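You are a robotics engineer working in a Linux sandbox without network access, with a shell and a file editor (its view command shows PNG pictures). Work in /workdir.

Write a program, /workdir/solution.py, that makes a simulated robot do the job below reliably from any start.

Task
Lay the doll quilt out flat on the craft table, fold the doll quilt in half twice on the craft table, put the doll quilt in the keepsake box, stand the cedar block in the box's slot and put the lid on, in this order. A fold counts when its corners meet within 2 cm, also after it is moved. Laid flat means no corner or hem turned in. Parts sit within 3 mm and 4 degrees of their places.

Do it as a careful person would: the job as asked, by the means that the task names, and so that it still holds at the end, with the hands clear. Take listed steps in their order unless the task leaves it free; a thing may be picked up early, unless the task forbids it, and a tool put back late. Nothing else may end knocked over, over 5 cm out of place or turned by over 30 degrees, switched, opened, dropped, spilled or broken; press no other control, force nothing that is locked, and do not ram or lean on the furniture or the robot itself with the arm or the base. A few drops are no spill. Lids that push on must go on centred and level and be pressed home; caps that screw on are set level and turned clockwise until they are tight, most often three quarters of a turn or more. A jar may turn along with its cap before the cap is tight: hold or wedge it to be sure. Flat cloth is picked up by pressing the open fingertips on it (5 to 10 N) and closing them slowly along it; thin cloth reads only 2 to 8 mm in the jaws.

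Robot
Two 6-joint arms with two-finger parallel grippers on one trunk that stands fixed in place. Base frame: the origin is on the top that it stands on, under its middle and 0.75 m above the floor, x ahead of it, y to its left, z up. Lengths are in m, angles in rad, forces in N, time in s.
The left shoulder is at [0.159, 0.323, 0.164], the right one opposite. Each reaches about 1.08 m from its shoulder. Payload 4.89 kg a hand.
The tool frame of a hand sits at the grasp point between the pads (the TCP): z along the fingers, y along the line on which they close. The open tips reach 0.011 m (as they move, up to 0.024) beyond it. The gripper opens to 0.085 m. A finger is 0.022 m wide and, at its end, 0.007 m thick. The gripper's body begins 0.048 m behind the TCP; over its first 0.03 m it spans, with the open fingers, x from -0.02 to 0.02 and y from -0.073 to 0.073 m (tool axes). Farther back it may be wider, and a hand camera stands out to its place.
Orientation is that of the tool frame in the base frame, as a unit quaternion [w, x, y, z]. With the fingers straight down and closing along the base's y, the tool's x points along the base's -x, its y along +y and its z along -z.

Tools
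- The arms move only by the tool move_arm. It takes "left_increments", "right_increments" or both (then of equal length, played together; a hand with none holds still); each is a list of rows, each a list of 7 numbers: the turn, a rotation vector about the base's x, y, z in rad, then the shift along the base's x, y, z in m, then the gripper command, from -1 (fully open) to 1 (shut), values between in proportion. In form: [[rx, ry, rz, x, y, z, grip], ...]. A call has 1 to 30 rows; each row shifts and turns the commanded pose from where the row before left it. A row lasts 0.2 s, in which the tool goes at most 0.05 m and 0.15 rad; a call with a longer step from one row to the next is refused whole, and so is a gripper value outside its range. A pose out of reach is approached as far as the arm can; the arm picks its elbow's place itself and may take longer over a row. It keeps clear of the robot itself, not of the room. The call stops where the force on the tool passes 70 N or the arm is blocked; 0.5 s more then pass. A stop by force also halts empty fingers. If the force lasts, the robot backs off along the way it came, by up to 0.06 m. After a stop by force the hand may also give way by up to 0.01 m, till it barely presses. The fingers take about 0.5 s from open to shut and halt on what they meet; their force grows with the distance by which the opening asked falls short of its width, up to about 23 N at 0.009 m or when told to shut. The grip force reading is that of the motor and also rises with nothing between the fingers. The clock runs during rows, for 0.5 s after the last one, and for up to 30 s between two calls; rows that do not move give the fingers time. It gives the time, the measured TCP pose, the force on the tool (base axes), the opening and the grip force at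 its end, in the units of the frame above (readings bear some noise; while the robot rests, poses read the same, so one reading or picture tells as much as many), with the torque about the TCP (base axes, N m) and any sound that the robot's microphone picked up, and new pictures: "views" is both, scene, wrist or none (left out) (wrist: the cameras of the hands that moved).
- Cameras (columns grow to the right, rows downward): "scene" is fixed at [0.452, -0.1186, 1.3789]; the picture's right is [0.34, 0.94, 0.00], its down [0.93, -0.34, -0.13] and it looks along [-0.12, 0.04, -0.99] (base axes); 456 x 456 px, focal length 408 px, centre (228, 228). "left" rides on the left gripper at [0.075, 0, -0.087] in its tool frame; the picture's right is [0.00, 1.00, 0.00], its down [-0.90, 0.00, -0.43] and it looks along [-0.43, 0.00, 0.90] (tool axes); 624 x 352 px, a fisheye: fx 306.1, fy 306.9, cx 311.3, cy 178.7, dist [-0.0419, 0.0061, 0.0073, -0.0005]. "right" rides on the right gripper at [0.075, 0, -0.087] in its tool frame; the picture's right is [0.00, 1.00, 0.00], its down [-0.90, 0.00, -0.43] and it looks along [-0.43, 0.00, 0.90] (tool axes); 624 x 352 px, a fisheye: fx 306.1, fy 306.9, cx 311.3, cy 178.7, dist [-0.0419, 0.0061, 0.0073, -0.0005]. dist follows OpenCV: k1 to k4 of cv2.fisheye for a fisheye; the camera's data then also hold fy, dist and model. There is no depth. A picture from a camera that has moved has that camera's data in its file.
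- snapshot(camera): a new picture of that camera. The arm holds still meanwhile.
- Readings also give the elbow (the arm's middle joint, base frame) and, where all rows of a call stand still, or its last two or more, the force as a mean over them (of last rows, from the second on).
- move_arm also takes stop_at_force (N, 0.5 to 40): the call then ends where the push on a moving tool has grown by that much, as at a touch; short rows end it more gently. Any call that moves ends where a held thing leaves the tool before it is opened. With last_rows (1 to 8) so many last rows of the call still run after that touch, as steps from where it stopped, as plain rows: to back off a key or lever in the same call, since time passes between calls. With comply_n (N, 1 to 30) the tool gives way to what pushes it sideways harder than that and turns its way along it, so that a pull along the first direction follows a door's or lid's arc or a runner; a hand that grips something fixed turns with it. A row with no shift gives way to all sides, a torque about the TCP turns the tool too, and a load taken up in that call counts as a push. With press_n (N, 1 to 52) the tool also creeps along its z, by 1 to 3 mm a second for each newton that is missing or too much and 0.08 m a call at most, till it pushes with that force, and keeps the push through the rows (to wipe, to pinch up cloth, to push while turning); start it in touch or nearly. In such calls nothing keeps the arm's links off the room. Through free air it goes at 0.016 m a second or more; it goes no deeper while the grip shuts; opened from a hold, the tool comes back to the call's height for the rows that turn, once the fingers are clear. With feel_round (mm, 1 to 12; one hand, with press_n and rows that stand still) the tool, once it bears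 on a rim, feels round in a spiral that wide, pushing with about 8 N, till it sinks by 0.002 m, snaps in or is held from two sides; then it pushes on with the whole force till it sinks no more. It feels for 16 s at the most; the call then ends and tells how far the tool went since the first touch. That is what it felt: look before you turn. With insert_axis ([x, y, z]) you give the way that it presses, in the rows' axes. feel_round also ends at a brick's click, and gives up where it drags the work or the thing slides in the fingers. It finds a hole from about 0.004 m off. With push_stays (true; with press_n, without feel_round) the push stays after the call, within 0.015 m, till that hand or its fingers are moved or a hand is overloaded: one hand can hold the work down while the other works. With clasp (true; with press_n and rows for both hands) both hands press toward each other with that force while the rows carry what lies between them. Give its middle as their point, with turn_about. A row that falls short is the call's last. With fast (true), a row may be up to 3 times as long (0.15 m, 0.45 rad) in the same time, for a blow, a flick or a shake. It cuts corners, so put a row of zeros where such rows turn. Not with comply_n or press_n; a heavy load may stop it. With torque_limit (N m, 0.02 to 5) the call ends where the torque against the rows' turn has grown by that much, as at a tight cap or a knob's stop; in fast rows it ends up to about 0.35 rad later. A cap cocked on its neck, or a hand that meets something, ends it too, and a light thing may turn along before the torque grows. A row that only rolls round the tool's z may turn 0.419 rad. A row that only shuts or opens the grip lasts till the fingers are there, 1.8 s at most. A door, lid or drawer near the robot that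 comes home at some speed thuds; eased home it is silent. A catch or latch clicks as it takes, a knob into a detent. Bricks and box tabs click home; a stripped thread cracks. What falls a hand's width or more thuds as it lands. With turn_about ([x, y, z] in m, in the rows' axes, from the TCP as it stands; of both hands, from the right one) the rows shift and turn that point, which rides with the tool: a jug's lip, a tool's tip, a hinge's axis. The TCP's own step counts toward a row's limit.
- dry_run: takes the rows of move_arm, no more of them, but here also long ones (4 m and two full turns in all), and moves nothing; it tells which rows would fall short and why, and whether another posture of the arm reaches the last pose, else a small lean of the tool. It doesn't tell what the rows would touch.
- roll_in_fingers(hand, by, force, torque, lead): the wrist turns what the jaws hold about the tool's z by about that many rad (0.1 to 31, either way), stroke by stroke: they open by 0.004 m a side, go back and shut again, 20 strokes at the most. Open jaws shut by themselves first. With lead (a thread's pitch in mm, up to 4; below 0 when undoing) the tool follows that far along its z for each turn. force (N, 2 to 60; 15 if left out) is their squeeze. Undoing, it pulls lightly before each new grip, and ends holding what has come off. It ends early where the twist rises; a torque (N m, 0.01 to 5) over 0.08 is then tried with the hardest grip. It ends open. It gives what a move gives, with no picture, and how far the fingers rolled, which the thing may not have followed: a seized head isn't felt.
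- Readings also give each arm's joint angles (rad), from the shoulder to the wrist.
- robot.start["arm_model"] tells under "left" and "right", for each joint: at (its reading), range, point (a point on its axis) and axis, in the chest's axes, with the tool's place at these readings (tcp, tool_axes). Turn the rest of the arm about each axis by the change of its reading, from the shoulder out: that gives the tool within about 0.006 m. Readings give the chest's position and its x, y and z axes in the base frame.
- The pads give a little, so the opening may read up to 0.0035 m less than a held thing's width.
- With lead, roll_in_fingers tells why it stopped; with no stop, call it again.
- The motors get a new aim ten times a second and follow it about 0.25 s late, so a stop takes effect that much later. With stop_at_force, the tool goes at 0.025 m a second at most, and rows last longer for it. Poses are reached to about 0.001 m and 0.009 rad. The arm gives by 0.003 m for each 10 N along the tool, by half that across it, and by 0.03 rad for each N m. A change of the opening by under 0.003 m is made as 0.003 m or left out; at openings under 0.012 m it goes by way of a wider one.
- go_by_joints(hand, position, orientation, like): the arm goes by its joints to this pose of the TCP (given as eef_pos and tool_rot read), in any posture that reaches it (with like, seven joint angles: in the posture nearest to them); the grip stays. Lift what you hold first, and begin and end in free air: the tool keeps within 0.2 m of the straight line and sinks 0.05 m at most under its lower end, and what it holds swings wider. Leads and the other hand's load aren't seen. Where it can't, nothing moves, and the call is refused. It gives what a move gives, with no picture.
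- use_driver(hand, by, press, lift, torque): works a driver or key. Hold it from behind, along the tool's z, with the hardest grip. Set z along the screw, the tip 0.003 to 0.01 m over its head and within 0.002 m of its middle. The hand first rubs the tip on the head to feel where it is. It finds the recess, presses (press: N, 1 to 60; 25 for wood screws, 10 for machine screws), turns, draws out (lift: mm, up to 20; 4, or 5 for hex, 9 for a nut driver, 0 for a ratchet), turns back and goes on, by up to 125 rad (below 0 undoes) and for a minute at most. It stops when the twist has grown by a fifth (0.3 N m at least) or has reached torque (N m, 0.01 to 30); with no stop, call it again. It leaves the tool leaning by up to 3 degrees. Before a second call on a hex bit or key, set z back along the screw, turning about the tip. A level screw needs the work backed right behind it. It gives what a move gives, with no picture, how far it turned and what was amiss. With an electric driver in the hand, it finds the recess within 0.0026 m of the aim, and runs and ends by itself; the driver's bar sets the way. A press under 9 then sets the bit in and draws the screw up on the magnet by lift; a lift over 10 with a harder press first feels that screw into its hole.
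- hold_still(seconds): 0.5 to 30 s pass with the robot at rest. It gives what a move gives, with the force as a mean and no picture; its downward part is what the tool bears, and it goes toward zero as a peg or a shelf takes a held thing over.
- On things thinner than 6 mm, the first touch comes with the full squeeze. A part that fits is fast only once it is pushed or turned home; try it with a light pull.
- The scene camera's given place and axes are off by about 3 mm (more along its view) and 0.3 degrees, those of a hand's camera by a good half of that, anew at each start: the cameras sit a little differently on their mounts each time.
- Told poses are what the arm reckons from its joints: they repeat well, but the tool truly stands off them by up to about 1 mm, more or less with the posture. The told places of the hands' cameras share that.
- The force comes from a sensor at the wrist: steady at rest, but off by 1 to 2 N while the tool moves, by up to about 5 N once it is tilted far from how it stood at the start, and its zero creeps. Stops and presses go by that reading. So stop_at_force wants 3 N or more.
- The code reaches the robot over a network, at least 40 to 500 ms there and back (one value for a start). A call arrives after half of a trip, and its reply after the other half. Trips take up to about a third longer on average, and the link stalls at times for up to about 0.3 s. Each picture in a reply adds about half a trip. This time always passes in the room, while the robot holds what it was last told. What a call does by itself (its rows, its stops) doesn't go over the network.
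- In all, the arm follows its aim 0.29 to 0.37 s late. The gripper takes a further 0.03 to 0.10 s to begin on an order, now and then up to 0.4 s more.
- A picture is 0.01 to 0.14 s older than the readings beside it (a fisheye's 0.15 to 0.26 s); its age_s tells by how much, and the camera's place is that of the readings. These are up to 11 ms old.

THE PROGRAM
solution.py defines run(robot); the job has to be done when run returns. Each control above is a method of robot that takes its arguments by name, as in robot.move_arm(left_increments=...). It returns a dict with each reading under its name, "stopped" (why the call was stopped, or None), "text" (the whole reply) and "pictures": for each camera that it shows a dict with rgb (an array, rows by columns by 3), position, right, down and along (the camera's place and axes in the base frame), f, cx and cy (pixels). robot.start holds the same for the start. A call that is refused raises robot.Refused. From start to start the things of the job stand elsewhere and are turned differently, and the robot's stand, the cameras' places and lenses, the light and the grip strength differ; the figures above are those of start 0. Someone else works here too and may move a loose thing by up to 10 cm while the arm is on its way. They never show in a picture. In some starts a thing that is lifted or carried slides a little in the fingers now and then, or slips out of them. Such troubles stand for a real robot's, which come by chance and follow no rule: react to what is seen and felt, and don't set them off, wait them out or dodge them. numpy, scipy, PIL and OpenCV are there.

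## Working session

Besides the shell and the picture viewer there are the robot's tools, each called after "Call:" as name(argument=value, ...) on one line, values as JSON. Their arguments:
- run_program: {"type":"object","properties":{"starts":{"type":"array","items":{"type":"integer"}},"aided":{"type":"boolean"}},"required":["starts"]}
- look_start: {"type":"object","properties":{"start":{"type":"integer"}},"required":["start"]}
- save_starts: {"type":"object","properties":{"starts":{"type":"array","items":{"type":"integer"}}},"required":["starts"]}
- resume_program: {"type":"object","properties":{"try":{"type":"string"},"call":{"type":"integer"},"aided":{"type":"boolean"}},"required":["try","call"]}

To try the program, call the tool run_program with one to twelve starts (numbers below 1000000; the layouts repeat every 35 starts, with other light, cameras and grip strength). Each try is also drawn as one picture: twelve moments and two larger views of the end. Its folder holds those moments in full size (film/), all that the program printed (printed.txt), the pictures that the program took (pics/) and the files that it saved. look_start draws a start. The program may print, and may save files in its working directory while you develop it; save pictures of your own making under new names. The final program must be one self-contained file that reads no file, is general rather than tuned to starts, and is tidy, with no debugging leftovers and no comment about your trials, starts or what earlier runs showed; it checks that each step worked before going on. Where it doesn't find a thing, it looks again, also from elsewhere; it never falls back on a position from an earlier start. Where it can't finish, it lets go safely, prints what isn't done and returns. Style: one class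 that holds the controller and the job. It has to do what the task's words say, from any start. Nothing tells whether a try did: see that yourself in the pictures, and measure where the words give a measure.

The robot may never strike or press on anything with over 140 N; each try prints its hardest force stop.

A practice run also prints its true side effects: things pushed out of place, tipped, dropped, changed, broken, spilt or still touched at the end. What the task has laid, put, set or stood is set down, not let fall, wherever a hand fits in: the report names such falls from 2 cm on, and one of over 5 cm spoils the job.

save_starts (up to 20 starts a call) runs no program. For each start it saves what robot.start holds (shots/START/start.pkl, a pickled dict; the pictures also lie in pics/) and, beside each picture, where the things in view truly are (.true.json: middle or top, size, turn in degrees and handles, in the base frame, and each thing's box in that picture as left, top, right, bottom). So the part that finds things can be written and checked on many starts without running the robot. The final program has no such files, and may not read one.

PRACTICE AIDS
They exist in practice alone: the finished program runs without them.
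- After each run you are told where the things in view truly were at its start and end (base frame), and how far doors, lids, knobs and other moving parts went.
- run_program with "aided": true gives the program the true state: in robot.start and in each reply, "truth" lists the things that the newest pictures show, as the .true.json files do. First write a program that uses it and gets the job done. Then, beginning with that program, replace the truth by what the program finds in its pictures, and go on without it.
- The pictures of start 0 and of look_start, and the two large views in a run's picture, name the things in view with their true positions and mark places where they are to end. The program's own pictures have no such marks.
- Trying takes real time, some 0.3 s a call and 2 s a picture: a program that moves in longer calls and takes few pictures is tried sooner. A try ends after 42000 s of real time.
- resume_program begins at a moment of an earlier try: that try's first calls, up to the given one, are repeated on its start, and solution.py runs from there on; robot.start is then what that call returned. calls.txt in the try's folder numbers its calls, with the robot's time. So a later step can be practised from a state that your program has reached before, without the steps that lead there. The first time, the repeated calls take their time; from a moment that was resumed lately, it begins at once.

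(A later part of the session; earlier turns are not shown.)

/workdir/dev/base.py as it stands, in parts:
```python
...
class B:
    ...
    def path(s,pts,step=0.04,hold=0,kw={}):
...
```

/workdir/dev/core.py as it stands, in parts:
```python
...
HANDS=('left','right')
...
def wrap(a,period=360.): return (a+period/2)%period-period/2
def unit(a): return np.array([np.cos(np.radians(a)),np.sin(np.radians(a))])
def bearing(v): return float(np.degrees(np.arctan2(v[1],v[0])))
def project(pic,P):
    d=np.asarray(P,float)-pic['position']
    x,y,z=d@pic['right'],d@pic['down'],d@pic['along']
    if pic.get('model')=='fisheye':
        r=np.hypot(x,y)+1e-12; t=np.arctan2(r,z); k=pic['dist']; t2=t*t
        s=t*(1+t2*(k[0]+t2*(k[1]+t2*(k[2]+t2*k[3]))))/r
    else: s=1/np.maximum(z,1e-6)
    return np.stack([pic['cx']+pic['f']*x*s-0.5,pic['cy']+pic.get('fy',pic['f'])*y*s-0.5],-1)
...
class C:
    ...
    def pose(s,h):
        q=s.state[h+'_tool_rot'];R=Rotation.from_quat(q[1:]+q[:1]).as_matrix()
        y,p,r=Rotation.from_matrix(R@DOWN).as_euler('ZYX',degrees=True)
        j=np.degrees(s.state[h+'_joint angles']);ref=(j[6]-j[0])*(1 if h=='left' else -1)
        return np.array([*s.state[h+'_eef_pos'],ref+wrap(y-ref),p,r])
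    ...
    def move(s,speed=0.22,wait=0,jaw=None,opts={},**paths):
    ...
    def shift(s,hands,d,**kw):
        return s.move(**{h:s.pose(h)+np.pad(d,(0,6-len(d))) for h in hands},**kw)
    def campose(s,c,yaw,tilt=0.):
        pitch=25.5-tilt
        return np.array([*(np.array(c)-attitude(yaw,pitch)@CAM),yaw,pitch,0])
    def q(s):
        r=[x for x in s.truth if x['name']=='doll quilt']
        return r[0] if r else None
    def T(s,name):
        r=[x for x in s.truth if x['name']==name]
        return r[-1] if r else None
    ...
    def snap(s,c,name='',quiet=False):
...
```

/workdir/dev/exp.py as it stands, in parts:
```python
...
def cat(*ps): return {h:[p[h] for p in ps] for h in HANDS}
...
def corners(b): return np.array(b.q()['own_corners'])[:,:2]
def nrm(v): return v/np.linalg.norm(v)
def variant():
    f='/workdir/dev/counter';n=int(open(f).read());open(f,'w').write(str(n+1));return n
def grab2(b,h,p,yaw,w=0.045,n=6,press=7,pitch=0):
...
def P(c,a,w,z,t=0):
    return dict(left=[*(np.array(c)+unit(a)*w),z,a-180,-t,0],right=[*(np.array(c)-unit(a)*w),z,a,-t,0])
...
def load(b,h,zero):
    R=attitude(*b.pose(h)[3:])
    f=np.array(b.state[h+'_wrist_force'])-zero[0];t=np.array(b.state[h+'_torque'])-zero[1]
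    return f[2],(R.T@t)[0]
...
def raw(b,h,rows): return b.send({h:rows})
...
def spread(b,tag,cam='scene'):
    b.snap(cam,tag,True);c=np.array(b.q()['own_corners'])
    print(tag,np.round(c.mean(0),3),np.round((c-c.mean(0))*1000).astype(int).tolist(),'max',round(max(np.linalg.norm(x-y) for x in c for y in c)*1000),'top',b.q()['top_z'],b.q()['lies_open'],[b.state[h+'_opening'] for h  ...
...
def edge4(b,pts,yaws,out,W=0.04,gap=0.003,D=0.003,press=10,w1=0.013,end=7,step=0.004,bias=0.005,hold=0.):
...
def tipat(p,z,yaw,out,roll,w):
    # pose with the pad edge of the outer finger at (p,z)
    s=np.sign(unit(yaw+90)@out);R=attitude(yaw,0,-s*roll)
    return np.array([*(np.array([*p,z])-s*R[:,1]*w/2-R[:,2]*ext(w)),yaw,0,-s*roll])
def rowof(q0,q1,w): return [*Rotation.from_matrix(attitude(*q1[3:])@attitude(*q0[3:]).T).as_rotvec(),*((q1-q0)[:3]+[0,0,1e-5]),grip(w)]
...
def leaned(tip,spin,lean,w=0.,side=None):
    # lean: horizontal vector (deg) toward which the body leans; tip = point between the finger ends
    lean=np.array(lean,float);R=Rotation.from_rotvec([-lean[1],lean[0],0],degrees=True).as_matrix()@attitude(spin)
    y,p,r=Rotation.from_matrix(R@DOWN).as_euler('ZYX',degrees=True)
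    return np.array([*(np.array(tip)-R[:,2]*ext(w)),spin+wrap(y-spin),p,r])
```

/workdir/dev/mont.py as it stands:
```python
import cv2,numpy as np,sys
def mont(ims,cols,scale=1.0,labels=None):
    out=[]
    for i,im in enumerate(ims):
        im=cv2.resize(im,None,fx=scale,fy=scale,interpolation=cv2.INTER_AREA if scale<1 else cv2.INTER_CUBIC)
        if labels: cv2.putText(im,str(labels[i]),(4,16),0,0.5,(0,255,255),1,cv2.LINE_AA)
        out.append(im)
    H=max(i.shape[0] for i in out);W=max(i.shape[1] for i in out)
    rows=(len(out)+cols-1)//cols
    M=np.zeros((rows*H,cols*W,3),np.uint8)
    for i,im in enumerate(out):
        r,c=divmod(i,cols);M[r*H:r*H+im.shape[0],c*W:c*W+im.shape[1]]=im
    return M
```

```bash
cd /workdir && cat > solution.py <<'EOF'
import sys;sys.path.insert(0,'/workdir/dev')
from exp import *
def run(robot):
    V=variant()
    b=C(robot);b.snap('left','s',True)
    c=corners(b);n=c.mean(0);ctr=np.array(b.q()['centre'][:2])
    d=nrm(ctr-n);u=unit(bearing(d)+45);v=np.array([-u[1],u[0]]);a=bearing(v)
    b.snap('scene','s',True);box=b.T('keepsake box');print(box,n,ctr,a)
    m=ctr+u*0.092
    pts=dict(left=m+v*0.0715,right=m-v*0.0715);yaws=dict(left=a-180,right=a)
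    b.move(**P(m,a,0.0715,0.1),jaw=0.04)
    edge4(b,pts,yaws,u,0.04,D=0.005,gap=0.004)
    c0=(b.pose('left')[:2]+b.pose('right')[:2])/2
    b.move(**cat(P(c0-u*0.03,a,0.0715,0.07),P(c0-u*0.1,a,0.0715,0.2),P(c0-u*0.1,a,0.0715,0.29)),speed=0.12);spread(b,'hang')
    bc=np.array(box['centre'][:2]);yb=box['turn_deg'] if 'turn_deg' in box else box['turn']
    g=bc-unit(yb+90)*0.019
    A=90+wrap(yb-90,90);w=unit(A-90)
    if V==0: path=[(-0.11,0.29),(-0.11,0.2),(-0.03,0.13),(0.06,0.055),(0.085,0.038)]
    else: path=[(-0.16,0.29),(-0.16,0.2),(-0.08,0.16),(0.03,0.075),(0.085,0.038)]
    b.move(**P(g+w*path[0][0],A,0.0715,0.29),speed=0.12,wait=4)
    for s,z in path[1:]:
        b.move(**P(g+w*s,A,0.0715,z),speed=0.08);spread(b,'lay')
    b.shift(HANDS,[0,0,0.003],jaw=0.018,wait=2)
    b.shift(HANDS,[*(w*0.012),0.02],speed=0.05)
    b.shift(HANDS,[0,0,0.12])
    b.move(left=[0.4,0.35,0.3,-90],jaw=0.085)
    b.move(right=b.campose([*g,0.27],A-90),jaw=0.085)
    spread(b,'box','right')
EOF
echo 0 > dev/counter; python -c "
import json;t=json.load(open('shots/31/pics/000_scene.true.json'));print(t)" 2>/dev/null | head -c 2500; ls shots/31 shots/31/pics
```

```text
{'time_s': 0.0, 'things': [{'name': 'doll quilt', 'centre': [0.408, 0.044, 0.021], 'corners': [[0.27, 0.025, 0.001], [0.329, -0.071, 0.002], [0.507, 0.017, 0.039], [0.42, 0.165, 0.001]], 'top_z': 0.063, 'own_corners': [[0.422, 0.023, 0.001], [0.496, 0.139, 0.018], [0.42, 0.165, 0.001], [0.329, -0.071, 0.002]], 'lies_open': 0.26, 'box': [179, 218, 255, 297]}, {'name': 'craft table', 'top': [0.29, 0.1, 0.0], 'size': [1.19, 0.79], 'yaw': 90.0}, {'name': 'keepsake box', 'top': [0.452, -0.285, 0.006], 'size': [0.25, 0.25], 'yaw': -174.0}, {'name': 'keepsake box', 'centre': [0.454, -0.303, 0.032], 'size': [0.266, 0.306, 0.064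], 'yaw': -174.0, 'tilt': 0, 'foot_top_z': [0.0, 0.064], 'box': [110, 108, 225, 222]}, {'name': 'cedar block', 'centre': [0.608, 0.41, 0.03], 'size': [0.05, 0.018, 0.044], 'yaw': 37.0, 'tilt': 0, 'foot_top_z': [0.008, 0.052], 'box': [174, 393, 192, 414]}, {'name': 'keepsake box lid', 'centre': [0.354, 0.48, 0.022], 'size': [0.266, 0.306, 0.044], 'yaw': -83.0, 'tilt': 0, 'foot_top_z': [0.0, 0.044], 'box': [210, 328, 336, 456]}, {'name': 'cedar block board', 'centre': [0.624, 0.384, 0.004], 'size': [0.1, 0.06, 0.008], 'yaw': 94.0, 'tilt': 0, 'foot_top_z': [0.0, 0.008], 'box': [159, 374, 193, 419]}]}
shots/31:
pics
start.pkl

shots/31/pics:
000_left.json
000_left.png
000_left.true.json
000_right.json
000_right.png
000_right.true.json
000_scene.json
000_scene.png
000_scene.true.json
```

```bash
cd /workdir && sed -i "s/yb=box\['turn_deg'\] if 'turn_deg' in box else box\['turn'\]/yb=box['yaw']/" solution.py && grep -n yb= solution.py
```

```text
15:    bc=np.array(box['centre'][:2]);yb=box['yaw']
```

Call:
resume_program(try="056_start31", call=126, aided=true)

```text
start 31: the program ran to its end; ended at 285 s after 30 calls; force stops 0; side effects: none; picture: runs/057_start31/film.png
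truly, at the start (base frame, m): doll quilt middle [0.408, 0.044, 0.021], its own corners [[0.422, 0.023, 0.001], [0.496, 0.139, 0.018], [0.42, 0.165, 0.001], [0.329, -0.071, 0.002]], 26% lying open; craft table top [0.29, 0.1, 0.0], turned 90.0 degrees; keepsake box top [0.452, -0.285, 0.006], turned -174.0 degrees; keepsake box middle [0.454, -0.303, 0.032], turned -174.0 degrees; cedar block middle [0.608, 0.41, 0.03], turned 37.0 degrees; keepsake box lid middle [0.354, 0.48, 0.022], turned -83.0 degrees; cedar block board middle [0.624, 0.384, 0.004], turned 94.0 degrees
truly, at the end (base frame, m): doll quilt middle [0.531, -0.344, 0.02], its own corners [[0.412, -0.309, 0.007], [0.443, -0.342, 0.007], [0.472, -0.242, 0.01], [0.506, -0.22, 0.007]], 21% lying open; craft table top [0.29, 0.1, 0.0], turned 90.0 degrees; keepsake box top [0.452, -0.285, 0.006], turned -174.0 degrees; keepsake box middle [0.454, -0.303, 0.032], turned -174.0 degrees; cedar block middle [0.608, 0.41, 0.03], turned 37.0 degrees; keepsake box lid middle [0.354, 0.48, 0.022], turned -83.0 degrees; cedar block board middle [0.624, 0.384, 0.004], turned 94.0 degrees
{'name': 'keepsake box', 'centre': [0.454, -0.303, 0.032], 'size': [0.266, 0.306, 0.064], 'yaw': -174.0, 'tilt': 0, 'foot_top_z': [0.0, 0.064]} [0.246 0.149] [0.339 0.066] 93.32834606435348
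   l 9/-9 D 5.9 8/-23 0.0024 24.0 0.0024
   r 11/15 D 4.1 9/14 0.0132 23.5 0.0132
hang [0.289 0.13  0.084] [[-5, -14, -13], [3, -8, -11], [9, -4, -9], [-8, 25, 32]] max 60 top 0.283 0.05 [0.0024, 0.0127]
lay [ 0.321 -0.277  0.012] [[-18, -44, -8], [31, -66, -6], [15, 41, -6], [-27, 70, 20]] max 150 top 0.195 0.16 [0.0024, 0.0127]
lay [ 0.325 -0.278  0.012] [[-22, -40, -11], [25, -67, -5], [19, 39, -1], [-23, 68, 18]] max 145 top 0.126 0.23 [0.0024, 0.0127]
lay [ 0.349 -0.273  0.021] [[-19, -39, 40], [1, -72, -14], [12, 42, -14], [7, 70, -14]] max 142 top 0.061 0.28 [0.0024, 0.0127]
lay [ 0.36  -0.271  0.017] [[-29, -45, 26], [-4, -73, -10], [9, 46, -7], [24, 71, -10]] max 147 top 0.043 0.29 [0.0024, 0.0124]
box [ 0.458 -0.278  0.008] [[-46, -31, -1], [-15, -64, -1], [14, 36, 2], [48, 58, -1]] max 137 top 0.061 0.21 [0.0848, 0.0853]
```

View /workdir/runs/057_start31/film.png

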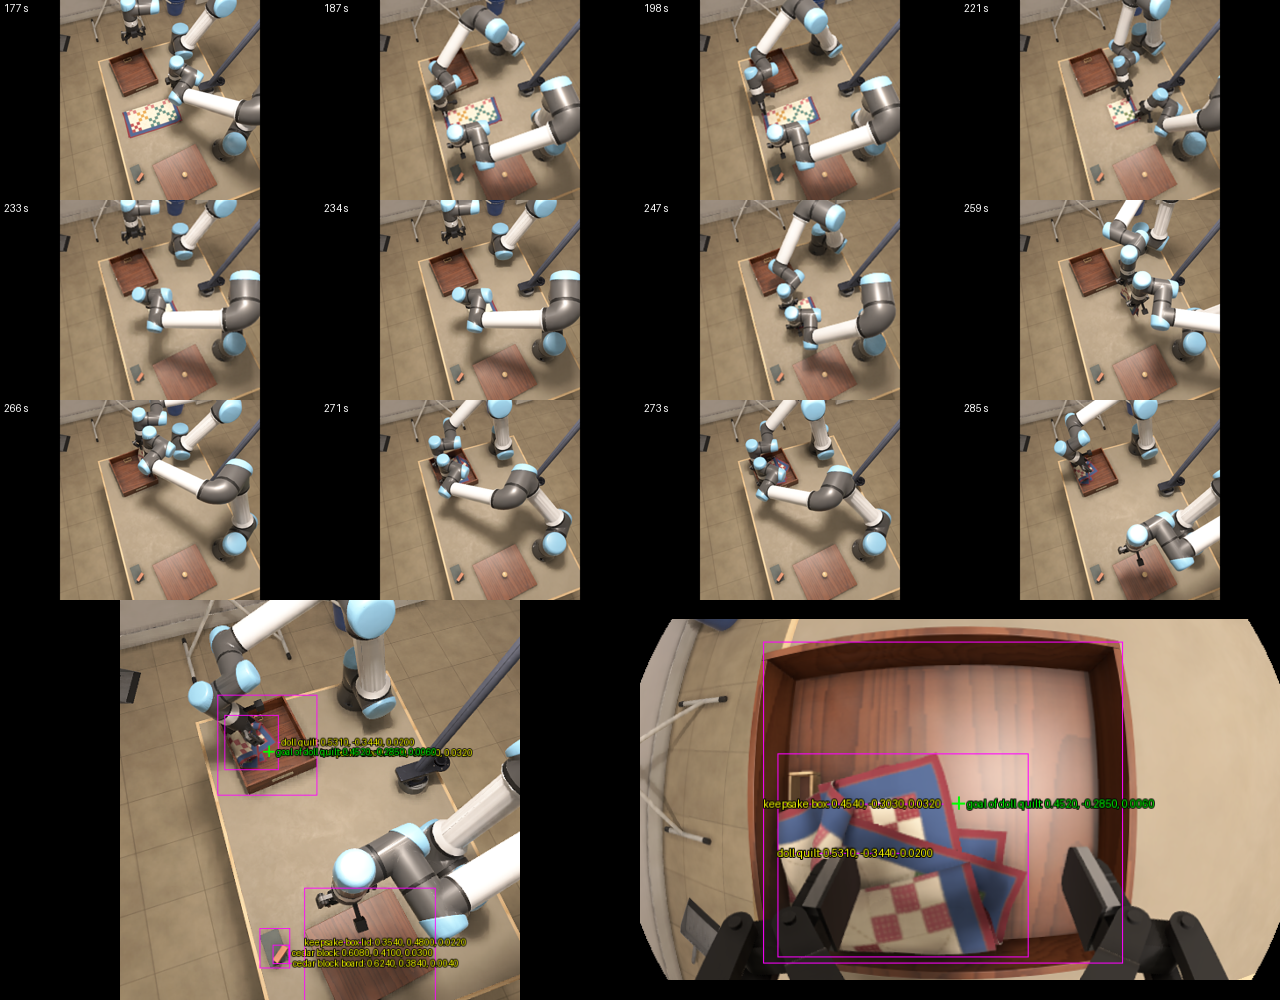

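```bash
cd /workdir && cat dev/show.py && python dev/show.py last 4 0.8; ls runs/057_start31
```

```text
import sys,glob,pickle,os
sys.path.insert(0,'/workdir/dev')
from mont import *
run=sorted(glob.glob(f'/workdir/runs/{sys.argv[1]}*'))[-1] if sys.argv[1]!='last' else sorted(glob.glob('/workdir/runs/*'))[-1]
cols=int(sys.argv[2]) if len(sys.argv)>2 else 3
sc=float(sys.argv[3]) if len(sys.argv)>3 else 1
fs=sorted(glob.glob(run+'/p*.pkl'))
if len(sys.argv)>4: fs=[f for f in fs if int(os.path.basename(f)[1:].split('_')[0]) in [int(x) for x in sys.argv[4].split(',')]]
ims=[];lab=[]
for f in fs:
    o=pickle.load(open(f,'rb'))
    for c,p in o['pictures'].items():
        im=p['rgb'][:,:,::-1].copy()
        if c=='scene': im=im[52:404]
        ims.append(im);lab.append(os.path.basename(f)[:-4]+' '+c)
cv2.imwrite('/workdir/viz/a.png',mont(ims,cols,sc,lab))
calls.txt
film
film.png
p01_s.pkl
p02_s.pkl
p03_hang.pkl
p04_lay.pkl
p05_lay.pkl
p06_lay.pkl
p07_lay.pkl
p08_box.pkl
pics
printed.txt
solution.py
```

```bash
cd /workdir && python - <<'EOF'
import pickle,cv2,numpy as np,sys
sys.path.insert(0,'dev')
from core import *
from mont import mont
ims=[]
for f,c in [('p03_hang',(0.33,0.06,0.15)),('p04_lay',(0.35,-0.28,0.1)),('p05_lay',(0.4,-0.28,0.05)),('p07_lay',(0.45,-0.28,0.03))]:
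    o=pickle.load(open(f'runs/057_start31/{f}.pkl','rb'));p=o['pictures']['scene'];u=project(p,np.array(c)).astype(int)
    ims.append(cv2.resize(p['rgb'][u[1]-70:u[1]+70,u[0]-70:u[0]+70,::-1],None,fx=2.5,fy=2.5,interpolation=cv2.INTER_CUBIC))
o=pickle.load(open(f'runs/057_start31/p01_s.pkl','rb'));ims.append(o['pictures']['left']['rgb'][:350,140:490,::-1])
cv2.imwrite('viz/a.png',np.hstack(ims))
EOF
```

```text
(no output)
```

View /workdir/viz/a.png

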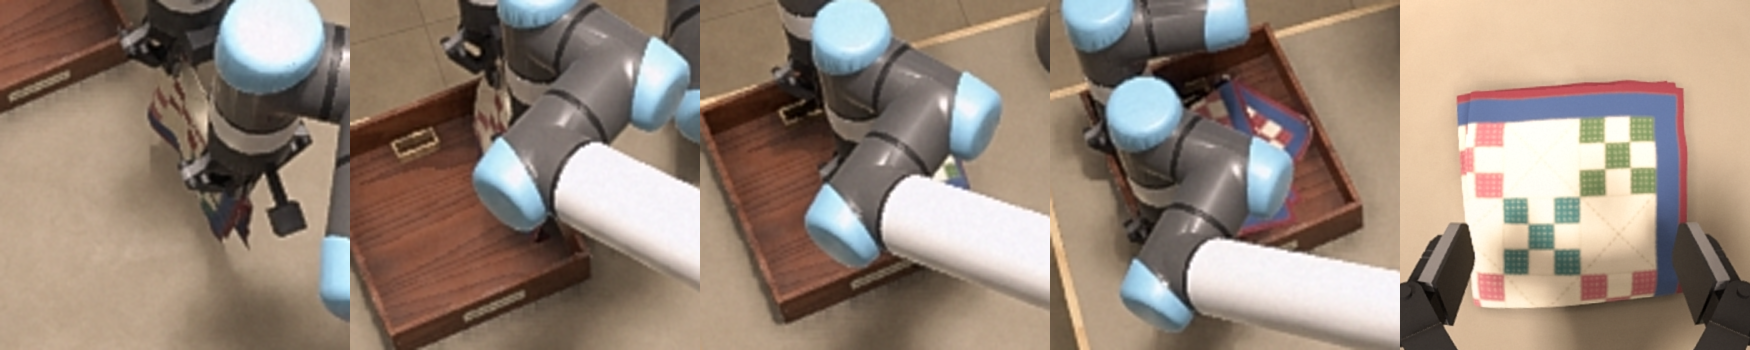

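```bash
cd /workdir && cat > solution.py <<'EOF'
import sys;sys.path.insert(0,'/workdir/dev')
from exp import *
def run(robot):
    V=variant()
    b=C(robot);b.snap('left','s',True)
    c=corners(b);n=c.mean(0);ctr=np.array(b.q()['centre'][:2])
    d=nrm(ctr-n);u=unit(bearing(d)+45);v=np.array([-u[1],u[0]]);a=bearing(v)
    b.snap('scene','s',True);box=b.T('keepsake box')
    m=ctr+u*0.092
    K=m-v*0.0715
    b.move(left=[0.55,0.25,0.15,a-180],right=[*K,0.1,a],jaw=0.04)
    edge4(b,dict(right=K),dict(right=a),u,0.036,D=0.004,gap=0.004)
    k=K-u*0.031
    b.move(right=[leaned([*(k-u*0.02),0.04],a,-v*15),leaned([*(k-u*0.02),0.075],a,-v*30)],speed=0.1);spread(b,'lifted','right')
    p=m-v*0.01-u*0.035;e=m+v*0.0715-u*0.05;W=0.07;yl=a-180;R=48
    b.move(left=[tipat(p+u*0.06,0.03,yl,u,R,W),tipat(p+u*0.045,0.0065,yl,u,R,W)],jaw=W);b.snap('left','pre',True)
    b.move(left=[tipat(p-u*0.025,0.0065,yl,u,R,W)],speed=0.05);b.snap('left','in',True)
    b.move(left=tipat((p-u*0.025)*0.7+e*0.3,0.016,yl,u,R,W),speed=0.05)
    b.move(left=tipat(e,0.016,yl,u,R,W),speed=0.05);spread(b,'traced','left')
    ws=list(np.linspace(W,0.012,6))+[0.003];Q=[tipat(e,0.016,yl,u,R,w) for w in ws]
    raw(b,'left',[rowof(q0,q1,w) for q0,q1,w in zip(Q[:-1],Q[1:],ws)]+[[0]*6+[1]]*3);b.jaw['left']=0
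    spread(b,'shut','left')
    c0=m-u*0.05
    b.move(**cat(P(c0-u*0.02,a,0.0715,0.09),P(c0-u*0.06,a,0.0715,0.2),P(c0-u*0.06,a,0.0715,0.29)),speed=0.1);spread(b,'hang')
    bc=np.array(box['centre'][:2]);yb=box['yaw']
    g=bc-unit(yb+90)*0.019
    A=90+wrap(yb-90,90);w=unit(A-90)
    path=[(-0.17,0.29),(-0.17,0.245),(-0.10,0.225),(-0.04,0.17),(0.03,0.08),(0.07,0.04)]
    b.move(**P(g+w*path[0][0],A,0.0715,0.29),speed=0.1,wait=4)
    for s,z in path[1:]:
        b.move(**P(g+w*s,A,0.0715,z),speed=0.08);spread(b,'lay')
    b.shift(HANDS,[0,0,0.003],jaw=0.018,wait=2)
    b.shift(HANDS,[*(w*0.025),0.02],speed=0.05)
    b.shift(HANDS,[0,0,0.12])
    b.move(left=[0.4,0.35,0.3,-90],jaw=0.085)
    b.move(right=b.campose([*g,0.27],A-90),jaw=0.085)
    spread(b,'box','right')
EOF
echo 0 > dev/counter
```

```text
(no output)
```

Call:
resume_program(try="056_start31", call=126, aided=true)

```text
start 31: the program ran to its end; ended at 297 s after 40 calls; force stops 0; side effects: none; picture: runs/058_start31/film.png
truly, at the start (base frame, m): doll quilt middle [0.408, 0.044, 0.021], its own corners [[0.422, 0.023, 0.001], [0.496, 0.139, 0.018], [0.42, 0.165, 0.001], [0.329, -0.071, 0.002]], 26% lying open; craft table top [0.29, 0.1, 0.0], turned 90.0 degrees; keepsake box top [0.452, -0.285, 0.006], turned -174.0 degrees; keepsake box middle [0.454, -0.303, 0.032], turned -174.0 degrees; cedar block middle [0.608, 0.41, 0.03], turned 37.0 degrees; keepsake box lid middle [0.354, 0.48, 0.022], turned -83.0 degrees; cedar block board middle [0.624, 0.384, 0.004], turned 94.0 degrees
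truly, at the end (base frame, m): doll quilt middle [0.429, -0.356, 0.018], its own corners [[0.341, -0.412, 0.068], [0.342, -0.417, 0.057], [0.337, -0.368, 0.041], [0.347, -0.358, 0.025]], 23% lying open; craft table top [0.29, 0.1, 0.0], turned 90.0 degrees; keepsake box top [0.452, -0.285, 0.006], turned -174.0 degrees; keepsake box middle [0.454, -0.303, 0.032], turned -174.0 degrees; cedar block middle [0.608, 0.41, 0.03], turned 37.0 degrees; keepsake box lid middle [0.354, 0.48, 0.022], turned -83.0 degrees; cedar block board middle [0.624, 0.384, 0.004], turned 94.0 degrees
   r 9/12 D 3.8 9/5 0.0132 21.3 0.0127
lifted [0.264 0.149 0.004] [[-2, 3, 0], [-5, -4, 0], [-2, -4, -2], [9, 5, 2]] max 17 top 0.097 0.21 [0.0405, 0.0124]
traced [0.266 0.142 0.005] [[-5, 4, 0], [-8, -1, -1], [-5, -1, -3], [16, -3, 3]] max 24 top 0.096 0.18 [0.0705, 0.0124]
shut [0.266 0.142 0.005] [[-5, 4, 0], [-8, -1, -1], [-5, -1, -3], [16, -3, 3]] max 24 top 0.096 0.18 [0.0, 0.0124]
hang [ 0.318 -0.006  0.037] [[-13, -17, -18], [-8, -16, -17], [21, 15, 2], [1, 17, 32]] max 61 top 0.284 0.11 [0.0, 0.0124]
lay [ 0.273 -0.378  0.008] [[-7, -24, -6], [-3, -15, -6], [21, 19, -6], [-12, 19, 18]] max 51 top 0.241 0.11 [0.0, 0.0124]
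lay [ 0.278 -0.376  0.007] [[-10, -26, -6], [-8, -16, -4], [19, 26, -6], [0, 16, 15]] max 59 top 0.22 0.12 [0.0, 0.0124]
lay [ 0.275 -0.376  0.008] [[-7, -26, -8], [-9, -17, -7], [20, 25, -8], [-4, 19, 22]] max 58 top 0.165 0.17 [0.0, 0.0124]
lay [ 0.327 -0.379  0.072] [[-13, -18, 20], [-13, -25, 2], [12, 19, -2], [15, 23, -19]] max 63 top 0.092 0.2 [0.0, 0.0124]
lay [ 0.342 -0.389  0.048] [[-1, -23, 21], [0, -28, 9], [-5, 21, -7], [6, 31, -23]] max 70 top 0.069 0.23 [0.0, 0.0119]
box [ 0.342 -0.389  0.048] [[-1, -23, 20], [0, -28, 9], [-5, 21, -7], [5, 31, -23]] max 69 top 0.068 0.23 [0.0853, 0.0853]
```

```bash
cd /workdir && python dev/show.py last 3 0.8 3,4,5,6,7,8,12,13,14
```

```text
(no output)
```

View /workdir/viz/a.png

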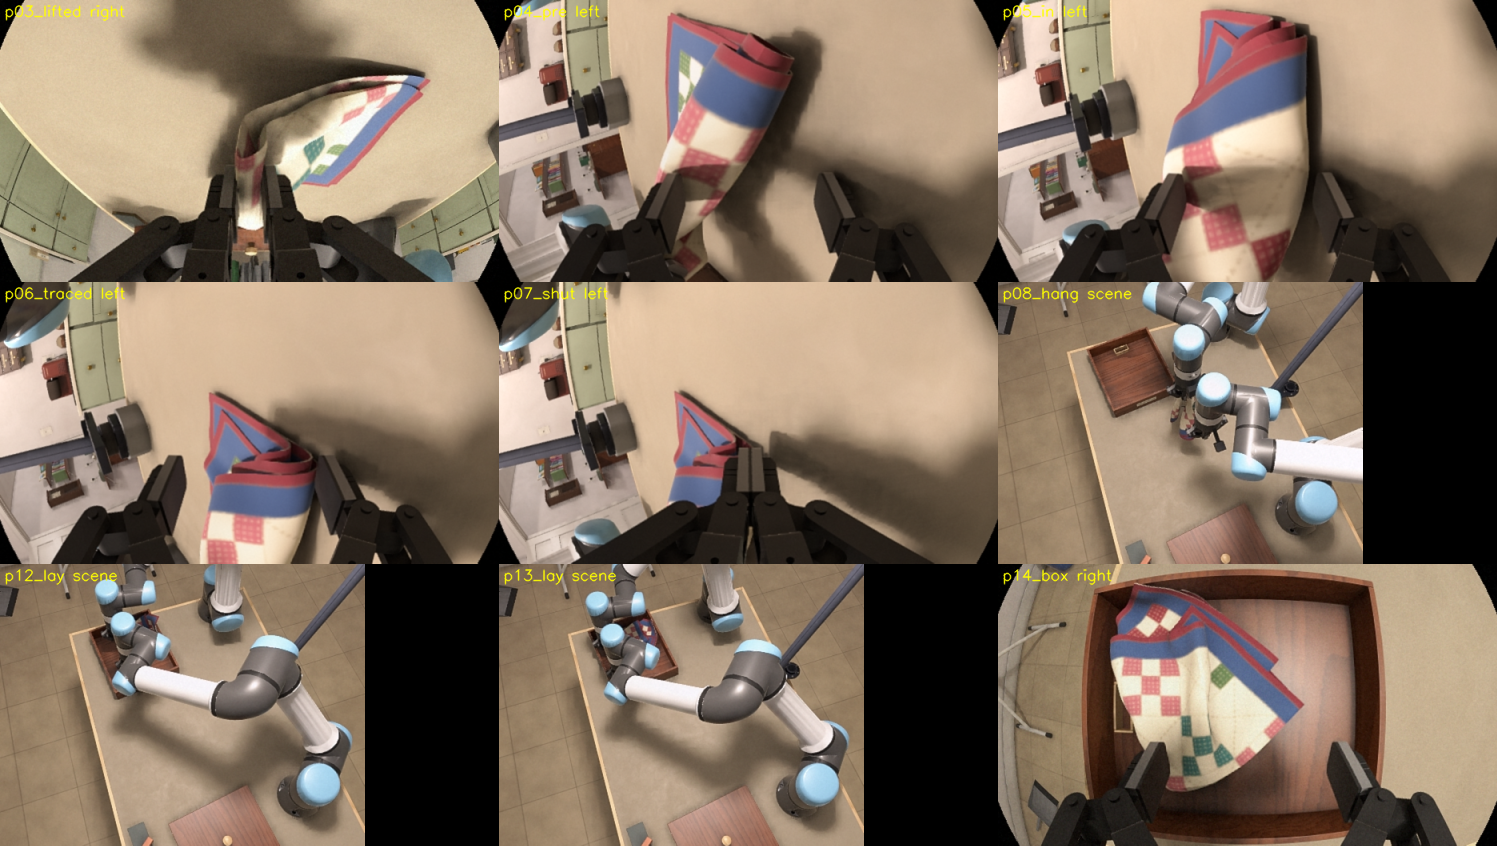

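```bash
cd /workdir && cat > solution.py <<'EOF'
import sys;sys.path.insert(0,'/workdir/dev')
from exp import *
def run(robot):
    V=variant()
    b=C(robot);b.snap('left','s',True)
    c=corners(b);n=c.mean(0);ctr=np.array(b.q()['centre'][:2])
    d=nrm(ctr-n);u=unit(bearing(d)+45);v=np.array([-u[1],u[0]]);a=bearing(v)
    b.snap('scene','s',True);box=b.T('keepsake box')
    m=ctr+u*0.09
    K=m-v*0.092-u*0.024;y=a-90
    b.move(left=[0.55,0.25,0.15,a-180],right=[*K,0.1,y],jaw=0.04)
    edge4(b,dict(right=K),dict(right=y),-v,0.036,D=0.004,gap=0.004)
    k=K+v*0.033
    b.move(right=[leaned([*(k+v*0.02),0.04],y,-v*15),leaned([*(k+v*0.02),0.085],y,-v*35)],speed=0.1);spread(b,'lifted','right')
    p=k+v*0.055;p+=u*((m-p)@u);e=m+v*0.07-u*0.027;W=0.07;yl=a-180;R=48
    b.move(left=[tipat(p+u*0.03,0.03,yl,u,R,W),tipat(p+u*0.015,0.0065,yl,u,R,W)],jaw=W);b.snap('left','pre',True)
    b.move(left=[tipat(p-u*0.03,0.0065,yl,u,R,W)],speed=0.05);b.snap('left','in',True)
    b.move(left=tipat((p-u*0.03)*0.7+e*0.3,0.016,yl,u,R,W),speed=0.05)
    b.move(left=tipat(e,0.016,yl,u,R,W),speed=0.05);spread(b,'traced','left')
    ws=list(np.linspace(W,0.012,6))+[0.003];Q=[tipat(e,0.016,yl,u,R,w) for w in ws]
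    raw(b,'left',[rowof(q0,q1,w) for q0,q1,w in zip(Q[:-1],Q[1:],ws)]+[[0]*6+[1]]*3);b.jaw['left']=0
    spread(b,'shut','left')
    def H(c,A,z,t):
        u=unit(A-90);v=unit(A)
        return dict(left=leaned([*(c+v*0.065),z],A-180,u*R0*(1-t)),right=leaned([*(c-v*0.065),z+0.003],A-90+90*t,-v*(L0+(50-L0)*t)))
    R0,L0=48,35
    c0=e-v*0.065
    b.move(right=H(c0,a,0.02,0)['right'],speed=0.1)
    b.move(**cat(H(c0-u*0.01,a,0.06,0.4),H(c0-u*0.04,a,0.13,0.8),H(c0-u*0.06,a,0.19,1),H(c0-u*0.06,a,0.26,1)),speed=0.1);spread(b,'hang','right');b.snap('left','hang',True)
    R0,L0=0,10
    bc=np.array(box['centre'][:2]);yb=box['yaw']
    g=bc-unit(yb+90)*0.019
    A=90+wrap(yb-90,90);w=unit(A-90)
    path=[(-0.17,0.26,1),(-0.17,0.215,1),(-0.10,0.195,1),(-0.04,0.145,0.8),(0.03,0.06,0.3),(0.07,0.02,0)]
    b.move(**H(g+w*path[0][0],A,0.26,1),speed=0.1,wait=4)
    for s,z,t in path[1:]:
        b.move(**H(g+w*s,A,z,t),speed=0.08);spread(b,'lay')
    b.shift(HANDS,[0,0,0.003],jaw=0.018,wait=2)
    b.move(left=b.pose('left')+[*(w*0.025),0.02,0,0,0],right=b.pose('right')+[*(-unit(A)*0.025),0.02,0,0,0],speed=0.05)
    b.shift(HANDS,[0,0,0.12])
    b.move(left=[0.4,0.35,0.3,-90],jaw=0.085)
    b.move(right=b.campose([*g,0.27],A-90),jaw=0.085)
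    spread(b,'box','right')
EOF
echo 0 > dev/counter
```

```text
(no output)
```

Call:
resume_program(try="056_start31", call=126, aided=true)

```text
start 31: the program ran to its end; ended at 301 s after 44 calls; force stops 0; side effects: none; picture: runs/059_start31/film.png
truly, at the start (base frame, m): doll quilt middle [0.408, 0.044, 0.021], its own corners [[0.422, 0.023, 0.001], [0.496, 0.139, 0.018], [0.42, 0.165, 0.001], [0.329, -0.071, 0.002]], 26% lying open; craft table top [0.29, 0.1, 0.0], turned 90.0 degrees; keepsake box top [0.452, -0.285, 0.006], turned -174.0 degrees; keepsake box middle [0.454, -0.303, 0.032], turned -174.0 degrees; cedar block middle [0.608, 0.41, 0.03], turned 37.0 degrees; keepsake box lid middle [0.354, 0.48, 0.022], turned -83.0 degrees; cedar block board middle [0.624, 0.384, 0.004], turned 94.0 degrees
truly, at the end (base frame, m): doll quilt middle [0.491, -0.265, 0.013], its own corners [[0.385, -0.188, 0.009], [0.386, -0.194, 0.007], [0.413, -0.184, 0.007], [0.403, -0.183, 0.012]], 25% lying open; craft table top [0.29, 0.1, 0.0], turned 90.0 degrees; keepsake box top [0.452, -0.285, 0.006], turned -174.0 degrees; keepsake box middle [0.454, -0.303, 0.032], turned -174.0 degrees; cedar block middle [0.608, 0.41, 0.03], turned 37.0 degrees; keepsake box lid middle [0.354, 0.48, 0.022], turned -83.0 degrees; cedar block board middle [0.624, 0.384, 0.004], turned 94.0 degrees
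   r 11/8 D 3.3 8/-2 0.0027 24.2 0.0027
lifted [0.257 0.138 0.004] [[-3, 2, 0], [-3, -5, 0], [0, -4, -2], [7, 7, 2]] max 16 top 0.099 0.23 [0.0405, 0.0024]
traced [0.256 0.134 0.004] [[-3, 2, 0], [-3, -5, 0], [0, -5, -2], [7, 7, 2]] max 16 top 0.098 0.23 [0.0705, 0.0024]
shut [0.26  0.136 0.004] [[-4, 2, 0], [-4, -5, -2], [1, -3, -2], [7, 7, 4]] max 16 top 0.098 0.23 [0.0043, 0.0024]
hang [0.309 0.158 0.123] [[-6, 3, -4], [10, -1, -7], [17, 4, -3], [-21, -5, 13]] max 42 top 0.305 0.06 [0.0043, 0.0019]
lay [ 0.246 -0.214  0.08 ] [[-7, 3, -4], [11, -1, -7], [18, 5, -3], [-21, -7, 13]] max 44 top 0.262 0.07 [0.0043, 0.0019]
lay [ 0.307 -0.203  0.065] [[-1, 5, -4], [0, -5, -8], [6, -1, 0], [-4, 1, 11]] max 20 top 0.242 0.09 [0.0043, 0.0019]
lay [ 0.383 -0.195  0.011] [[-1, 7, -4], [7, 2, -4], [24, 9, -1], [-30, -19, 10]] max 62 top 0.191 0.08 [0.0043, 0.0019]
lay [ 0.394 -0.191  0.009] [[-11, 3, 0], [-9, -3, -2], [14, 7, -1], [5, -7, 2]] max 25 top 0.106 0.16 [0.0043, 0.0024]
lay [ 0.396 -0.191  0.008] [[-9, 4, 0], [-8, -2, -2], [19, 7, -2], [-2, -9, 2]] max 28 top 0.064 0.21 [0.0043, 0.0027]
box [ 0.397 -0.187  0.009] [[-12, -1, 0], [-11, -7, -2], [16, 3, -2], [6, 4, 3]] max 29 top 0.048 0.25 [0.0853, 0.0853]
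```

```bash
cd /workdir && python dev/show.py last 3 0.8 3,4,5,6,7,8,9,14,15
```

```text
(no output)
```

View /workdir/viz/a.png

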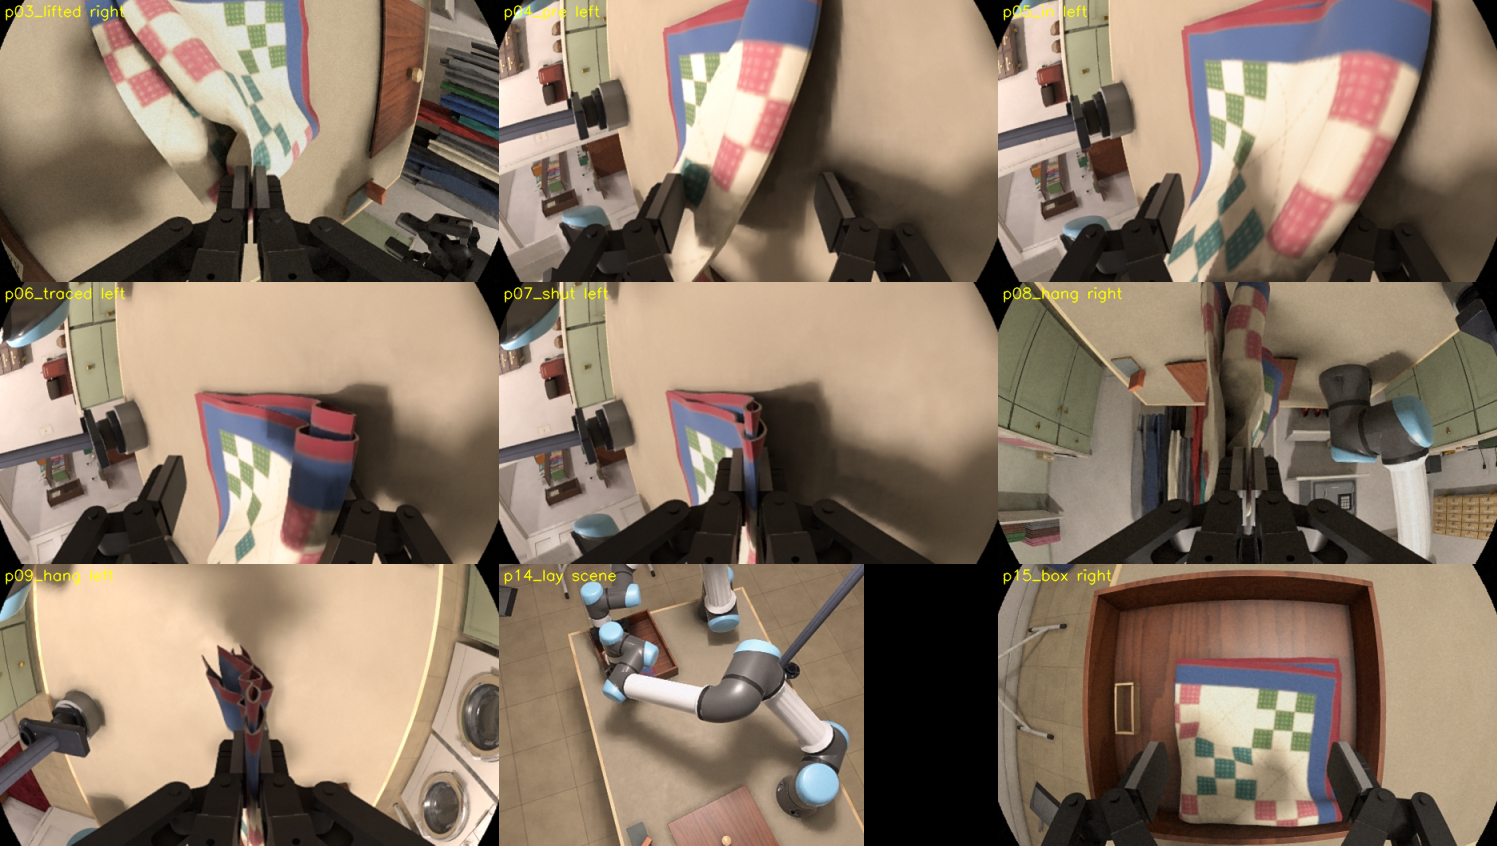

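```bash
cd /workdir && sed -n '145,160p' runs/059_start31/calls.txt; cat > solution.py <<'EOF'
import sys;sys.path.insert(0,'/workdir/dev')
from exp import *
def run(robot):
    V=variant()
    b=C(robot)
    def H(c,A,z,t):
        u=unit(A-90);v=unit(A)
        return dict(left=leaned([*(c+v*0.065),z],A-180,u*R0*(1-t)),right=leaned([*(c-v*0.065),z+0.003],A-90+90*t,-v*(L0+(50-L0)*t)))
    R0,L0=0,10
    bc=np.array([0.454,-0.303]);yb=-174
    g=bc-unit(yb+90)*0.019
    A=90+wrap(yb-90,90);w=unit(A-90)
    if V==0: path=[(-0.17,0.17,1),(-0.10,0.15,1),(-0.04,0.105,0.7),(0.0,0.07,0.4),(0.05,0.024,0)]
    if V==1: path=[(-0.17,0.17,1),(-0.10,0.13,1),(-0.06,0.08,0.6),(-0.03,0.03,0.2),(0.05,0.024,0)]
    b.move(**H(g+w*path[0][0],A,0.26,1),speed=0.1,wait=4)
    for s,z,t in path:
        b.move(**H(g+w*s,A,z,t),speed=0.08);spread(b,'lay','left')
    b.shift(HANDS,[0,0,0.003],jaw=0.018,wait=2)
    b.move(left=b.pose('left')+[*(w*0.035),0.025,0,0,0],right=b.pose('right')+[*(-unit(A)*0.025),0.02,0,0,0],speed=0.05)
    b.shift(HANDS,[0,0,0.12])
    b.move(left=[0.4,0.35,0.3,-90],jaw=0.085)
    b.move(right=b.campose([*g,0.27],A-90),jaw=0.085)
    spread(b,'box','right')
EOF
echo 0 > dev/counter
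```

```text
145 261.1 s move_arm
146 263.1 s move_arm
147 263.3 s snapshot
148 267.1 s move_arm
149 267.2 s snapshot
150 269.0 s move_arm
151 273.8 s move_arm
152 274.0 s snapshot
153 274.3 s snapshot
154 279.8 s move_arm
155 281.2 s move_arm
156 281.4 s snapshot
157 283.4 s move_arm
158 283.6 s snapshot
159 285.5 s move_arm
160 285.7 s snapshot
```

Call:
resume_program(try="059_start31", call=153, aided=true)

```text
start 31: the program ran to its end; ended at 301 s after 17 calls; force stops 0; side effects: none; picture: runs/060_start31/film.png
truly, at the start (base frame, m): doll quilt middle [0.408, 0.044, 0.021], its own corners [[0.422, 0.023, 0.001], [0.496, 0.139, 0.018], [0.42, 0.165, 0.001], [0.329, -0.071, 0.002]], 26% lying open; craft table top [0.29, 0.1, 0.0], turned 90.0 degrees; keepsake box top [0.452, -0.285, 0.006], turned -174.0 degrees; keepsake box middle [0.454, -0.303, 0.032], turned -174.0 degrees; cedar block middle [0.608, 0.41, 0.03], turned 37.0 degrees; keepsake box lid middle [0.354, 0.48, 0.022], turned -83.0 degrees; cedar block board middle [0.624, 0.384, 0.004], turned 94.0 degrees
truly, at the end (base frame, m): doll quilt middle [0.457, -0.271, 0.011], its own corners [[0.359, -0.183, 0.009], [0.361, -0.194, 0.007], [0.37, -0.19, 0.007], [0.363, -0.196, 0.012]], 26% lying open; craft table top [0.29, 0.1, 0.0], turned 90.0 degrees; keepsake box top [0.452, -0.285, 0.006], turned -174.0 degrees; keepsake box middle [0.454, -0.303, 0.032], turned -174.0 degrees; cedar block middle [0.608, 0.41, 0.03], turned 37.0 degrees; keepsake box lid middle [0.354, 0.48, 0.022], turned -83.0 degrees; cedar block board middle [0.624, 0.384, 0.004], turned 94.0 degrees
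lay [ 0.246 -0.214  0.035] [[-7, 2, -4], [10, -1, -7], [18, 5, -3], [-20, -7, 13]] max 43 top 0.217 0.07 [0.0043, 0.0019]
lay [ 0.295 -0.205  0.022] [[-7, 4, -3], [3, -5, -6], [7, 1, -1], [-4, -1, 11]] max 19 top 0.196 0.1 [0.0043, 0.0019]
lay [ 0.291 -0.2    0.066] [[-4, 7, -2], [-3, -4, -4], [6, 1, -1], [2, -3, 5]] max 13 top 0.152 0.19 [0.0043, 0.0019]
lay [ 0.341 -0.194  0.009] [[-4, 8, 0], [-3, -3, -2], [6, 1, -2], [1, -5, 3]] max 14 top 0.117 0.19 [0.0043, 0.0024]
lay [ 0.366 -0.19   0.009] [[-4, 8, 0], [-3, -3, -2], [6, 0, -2], [0, -5, 3]] max 14 top 0.068 0.22 [0.0049, 0.0024]
box [ 0.363 -0.191  0.009] [[-4, 8, 0], [-2, -3, -2], [7, 1, -2], [0, -5, 3]] max 14 top 0.035 0.26 [0.0853, 0.0853]
```

Call:
resume_program(try="059_start31", call=153, aided=true)

```text
start 31: the program ran to its end; ended at 302 s after 17 calls; force stops 0; side effects: none; picture: runs/061_start31/film.png
truly, at the start (base frame, m): doll quilt middle [0.408, 0.044, 0.021], its own corners [[0.422, 0.023, 0.001], [0.496, 0.139, 0.018], [0.42, 0.165, 0.001], [0.329, -0.071, 0.002]], 26% lying open; craft table top [0.29, 0.1, 0.0], turned 90.0 degrees; keepsake box top [0.452, -0.285, 0.006], turned -174.0 degrees; keepsake box middle [0.454, -0.303, 0.032], turned -174.0 degrees; cedar block middle [0.608, 0.41, 0.03], turned 37.0 degrees; keepsake box lid middle [0.354, 0.48, 0.022], turned -83.0 degrees; cedar block board middle [0.624, 0.384, 0.004], turned 94.0 degrees
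truly, at the end (base frame, m): doll quilt middle [0.456, -0.27, 0.011], its own corners [[0.359, -0.181, 0.01], [0.358, -0.192, 0.007], [0.371, -0.188, 0.007], [0.363, -0.188, 0.012]], 27% lying open; craft table top [0.29, 0.1, 0.0], turned 90.0 degrees; keepsake box top [0.452, -0.285, 0.006], turned -174.0 degrees; keepsake box middle [0.454, -0.303, 0.032], turned -174.0 degrees; cedar block middle [0.608, 0.41, 0.03], turned 37.0 degrees; keepsake box lid middle [0.354, 0.48, 0.022], turned -83.0 degrees; cedar block board middle [0.624, 0.384, 0.004], turned 94.0 degrees
lay [ 0.246 -0.214  0.036] [[-7, 2, -4], [11, 0, -8], [18, 5, -3], [-21, -6, 13]] max 44 top 0.217 0.07 [0.0043, 0.0019]
lay [ 0.293 -0.206  0.007] [[-8, 4, -4], [1, -3, -4], [11, 3, 0], [-5, -2, 9]] max 19 top 0.177 0.1 [0.0043, 0.0019]
lay [ 0.283 -0.199  0.033] [[-5, 5, -3], [5, -3, -6], [5, 2, 7], [-4, -5, 3]] max 14 top 0.126 0.18 [0.0043, 0.0019]
lay [ 0.319 -0.189  0.043] [[-2, 8, 6], [-2, -4, 3], [2, -1, -16], [2, -4, 7]] max 24 top 0.076 0.16 [0.0043, 0.0024]
lay [ 0.364 -0.187  0.009] [[-4, 6, 1], [-5, -5, -2], [8, -1, -2], [1, -1, 3]] max 14 top 0.066 0.22 [0.0051, 0.0024]
box [ 0.363 -0.187  0.009] [[-4, 6, 1], [-5, -5, -2], [8, -1, -2], [0, -1, 3]] max 14 top 0.035 0.27 [0.0853, 0.0853]
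```

```bash
cd /workdir && cat dev/grid.py; python dev/grid.py '06[01]*' '.*' 3 0.7
```

```text
import sys,glob,pickle,os,re
sys.path.insert(0,'/workdir/dev')
from mont import *
# grid.py RUN pattern cols scale
runs=sorted(glob.glob(f'/workdir/runs/{sys.argv[1]}*'),key=lambda d:(d.split('/')[-1][:3],int(re.search(r'start(\d+)',d).group(1))))
ims=[];lab=[]
for run in runs:
  for f in sorted(glob.glob(run+'/p*.pkl')):
    if not re.search(sys.argv[2],os.path.basename(f)): continue
    o=pickle.load(open(f,'rb'))
    for c,p in o['pictures'].items():
        im=p['rgb'][:,:,::-1].copy()
        if c=='scene': im=im[52:404]
        elif len(sys.argv)>5: im=im[:,int(sys.argv[5]):-int(sys.argv[5])]
        ims.append(im);lab.append(run.split('start')[1]+' '+os.path.basename(f)[:-4])
cv2.imwrite('/workdir/viz/a.png',mont(ims,int(sys.argv[3]),float(sys.argv[4]),lab))
```

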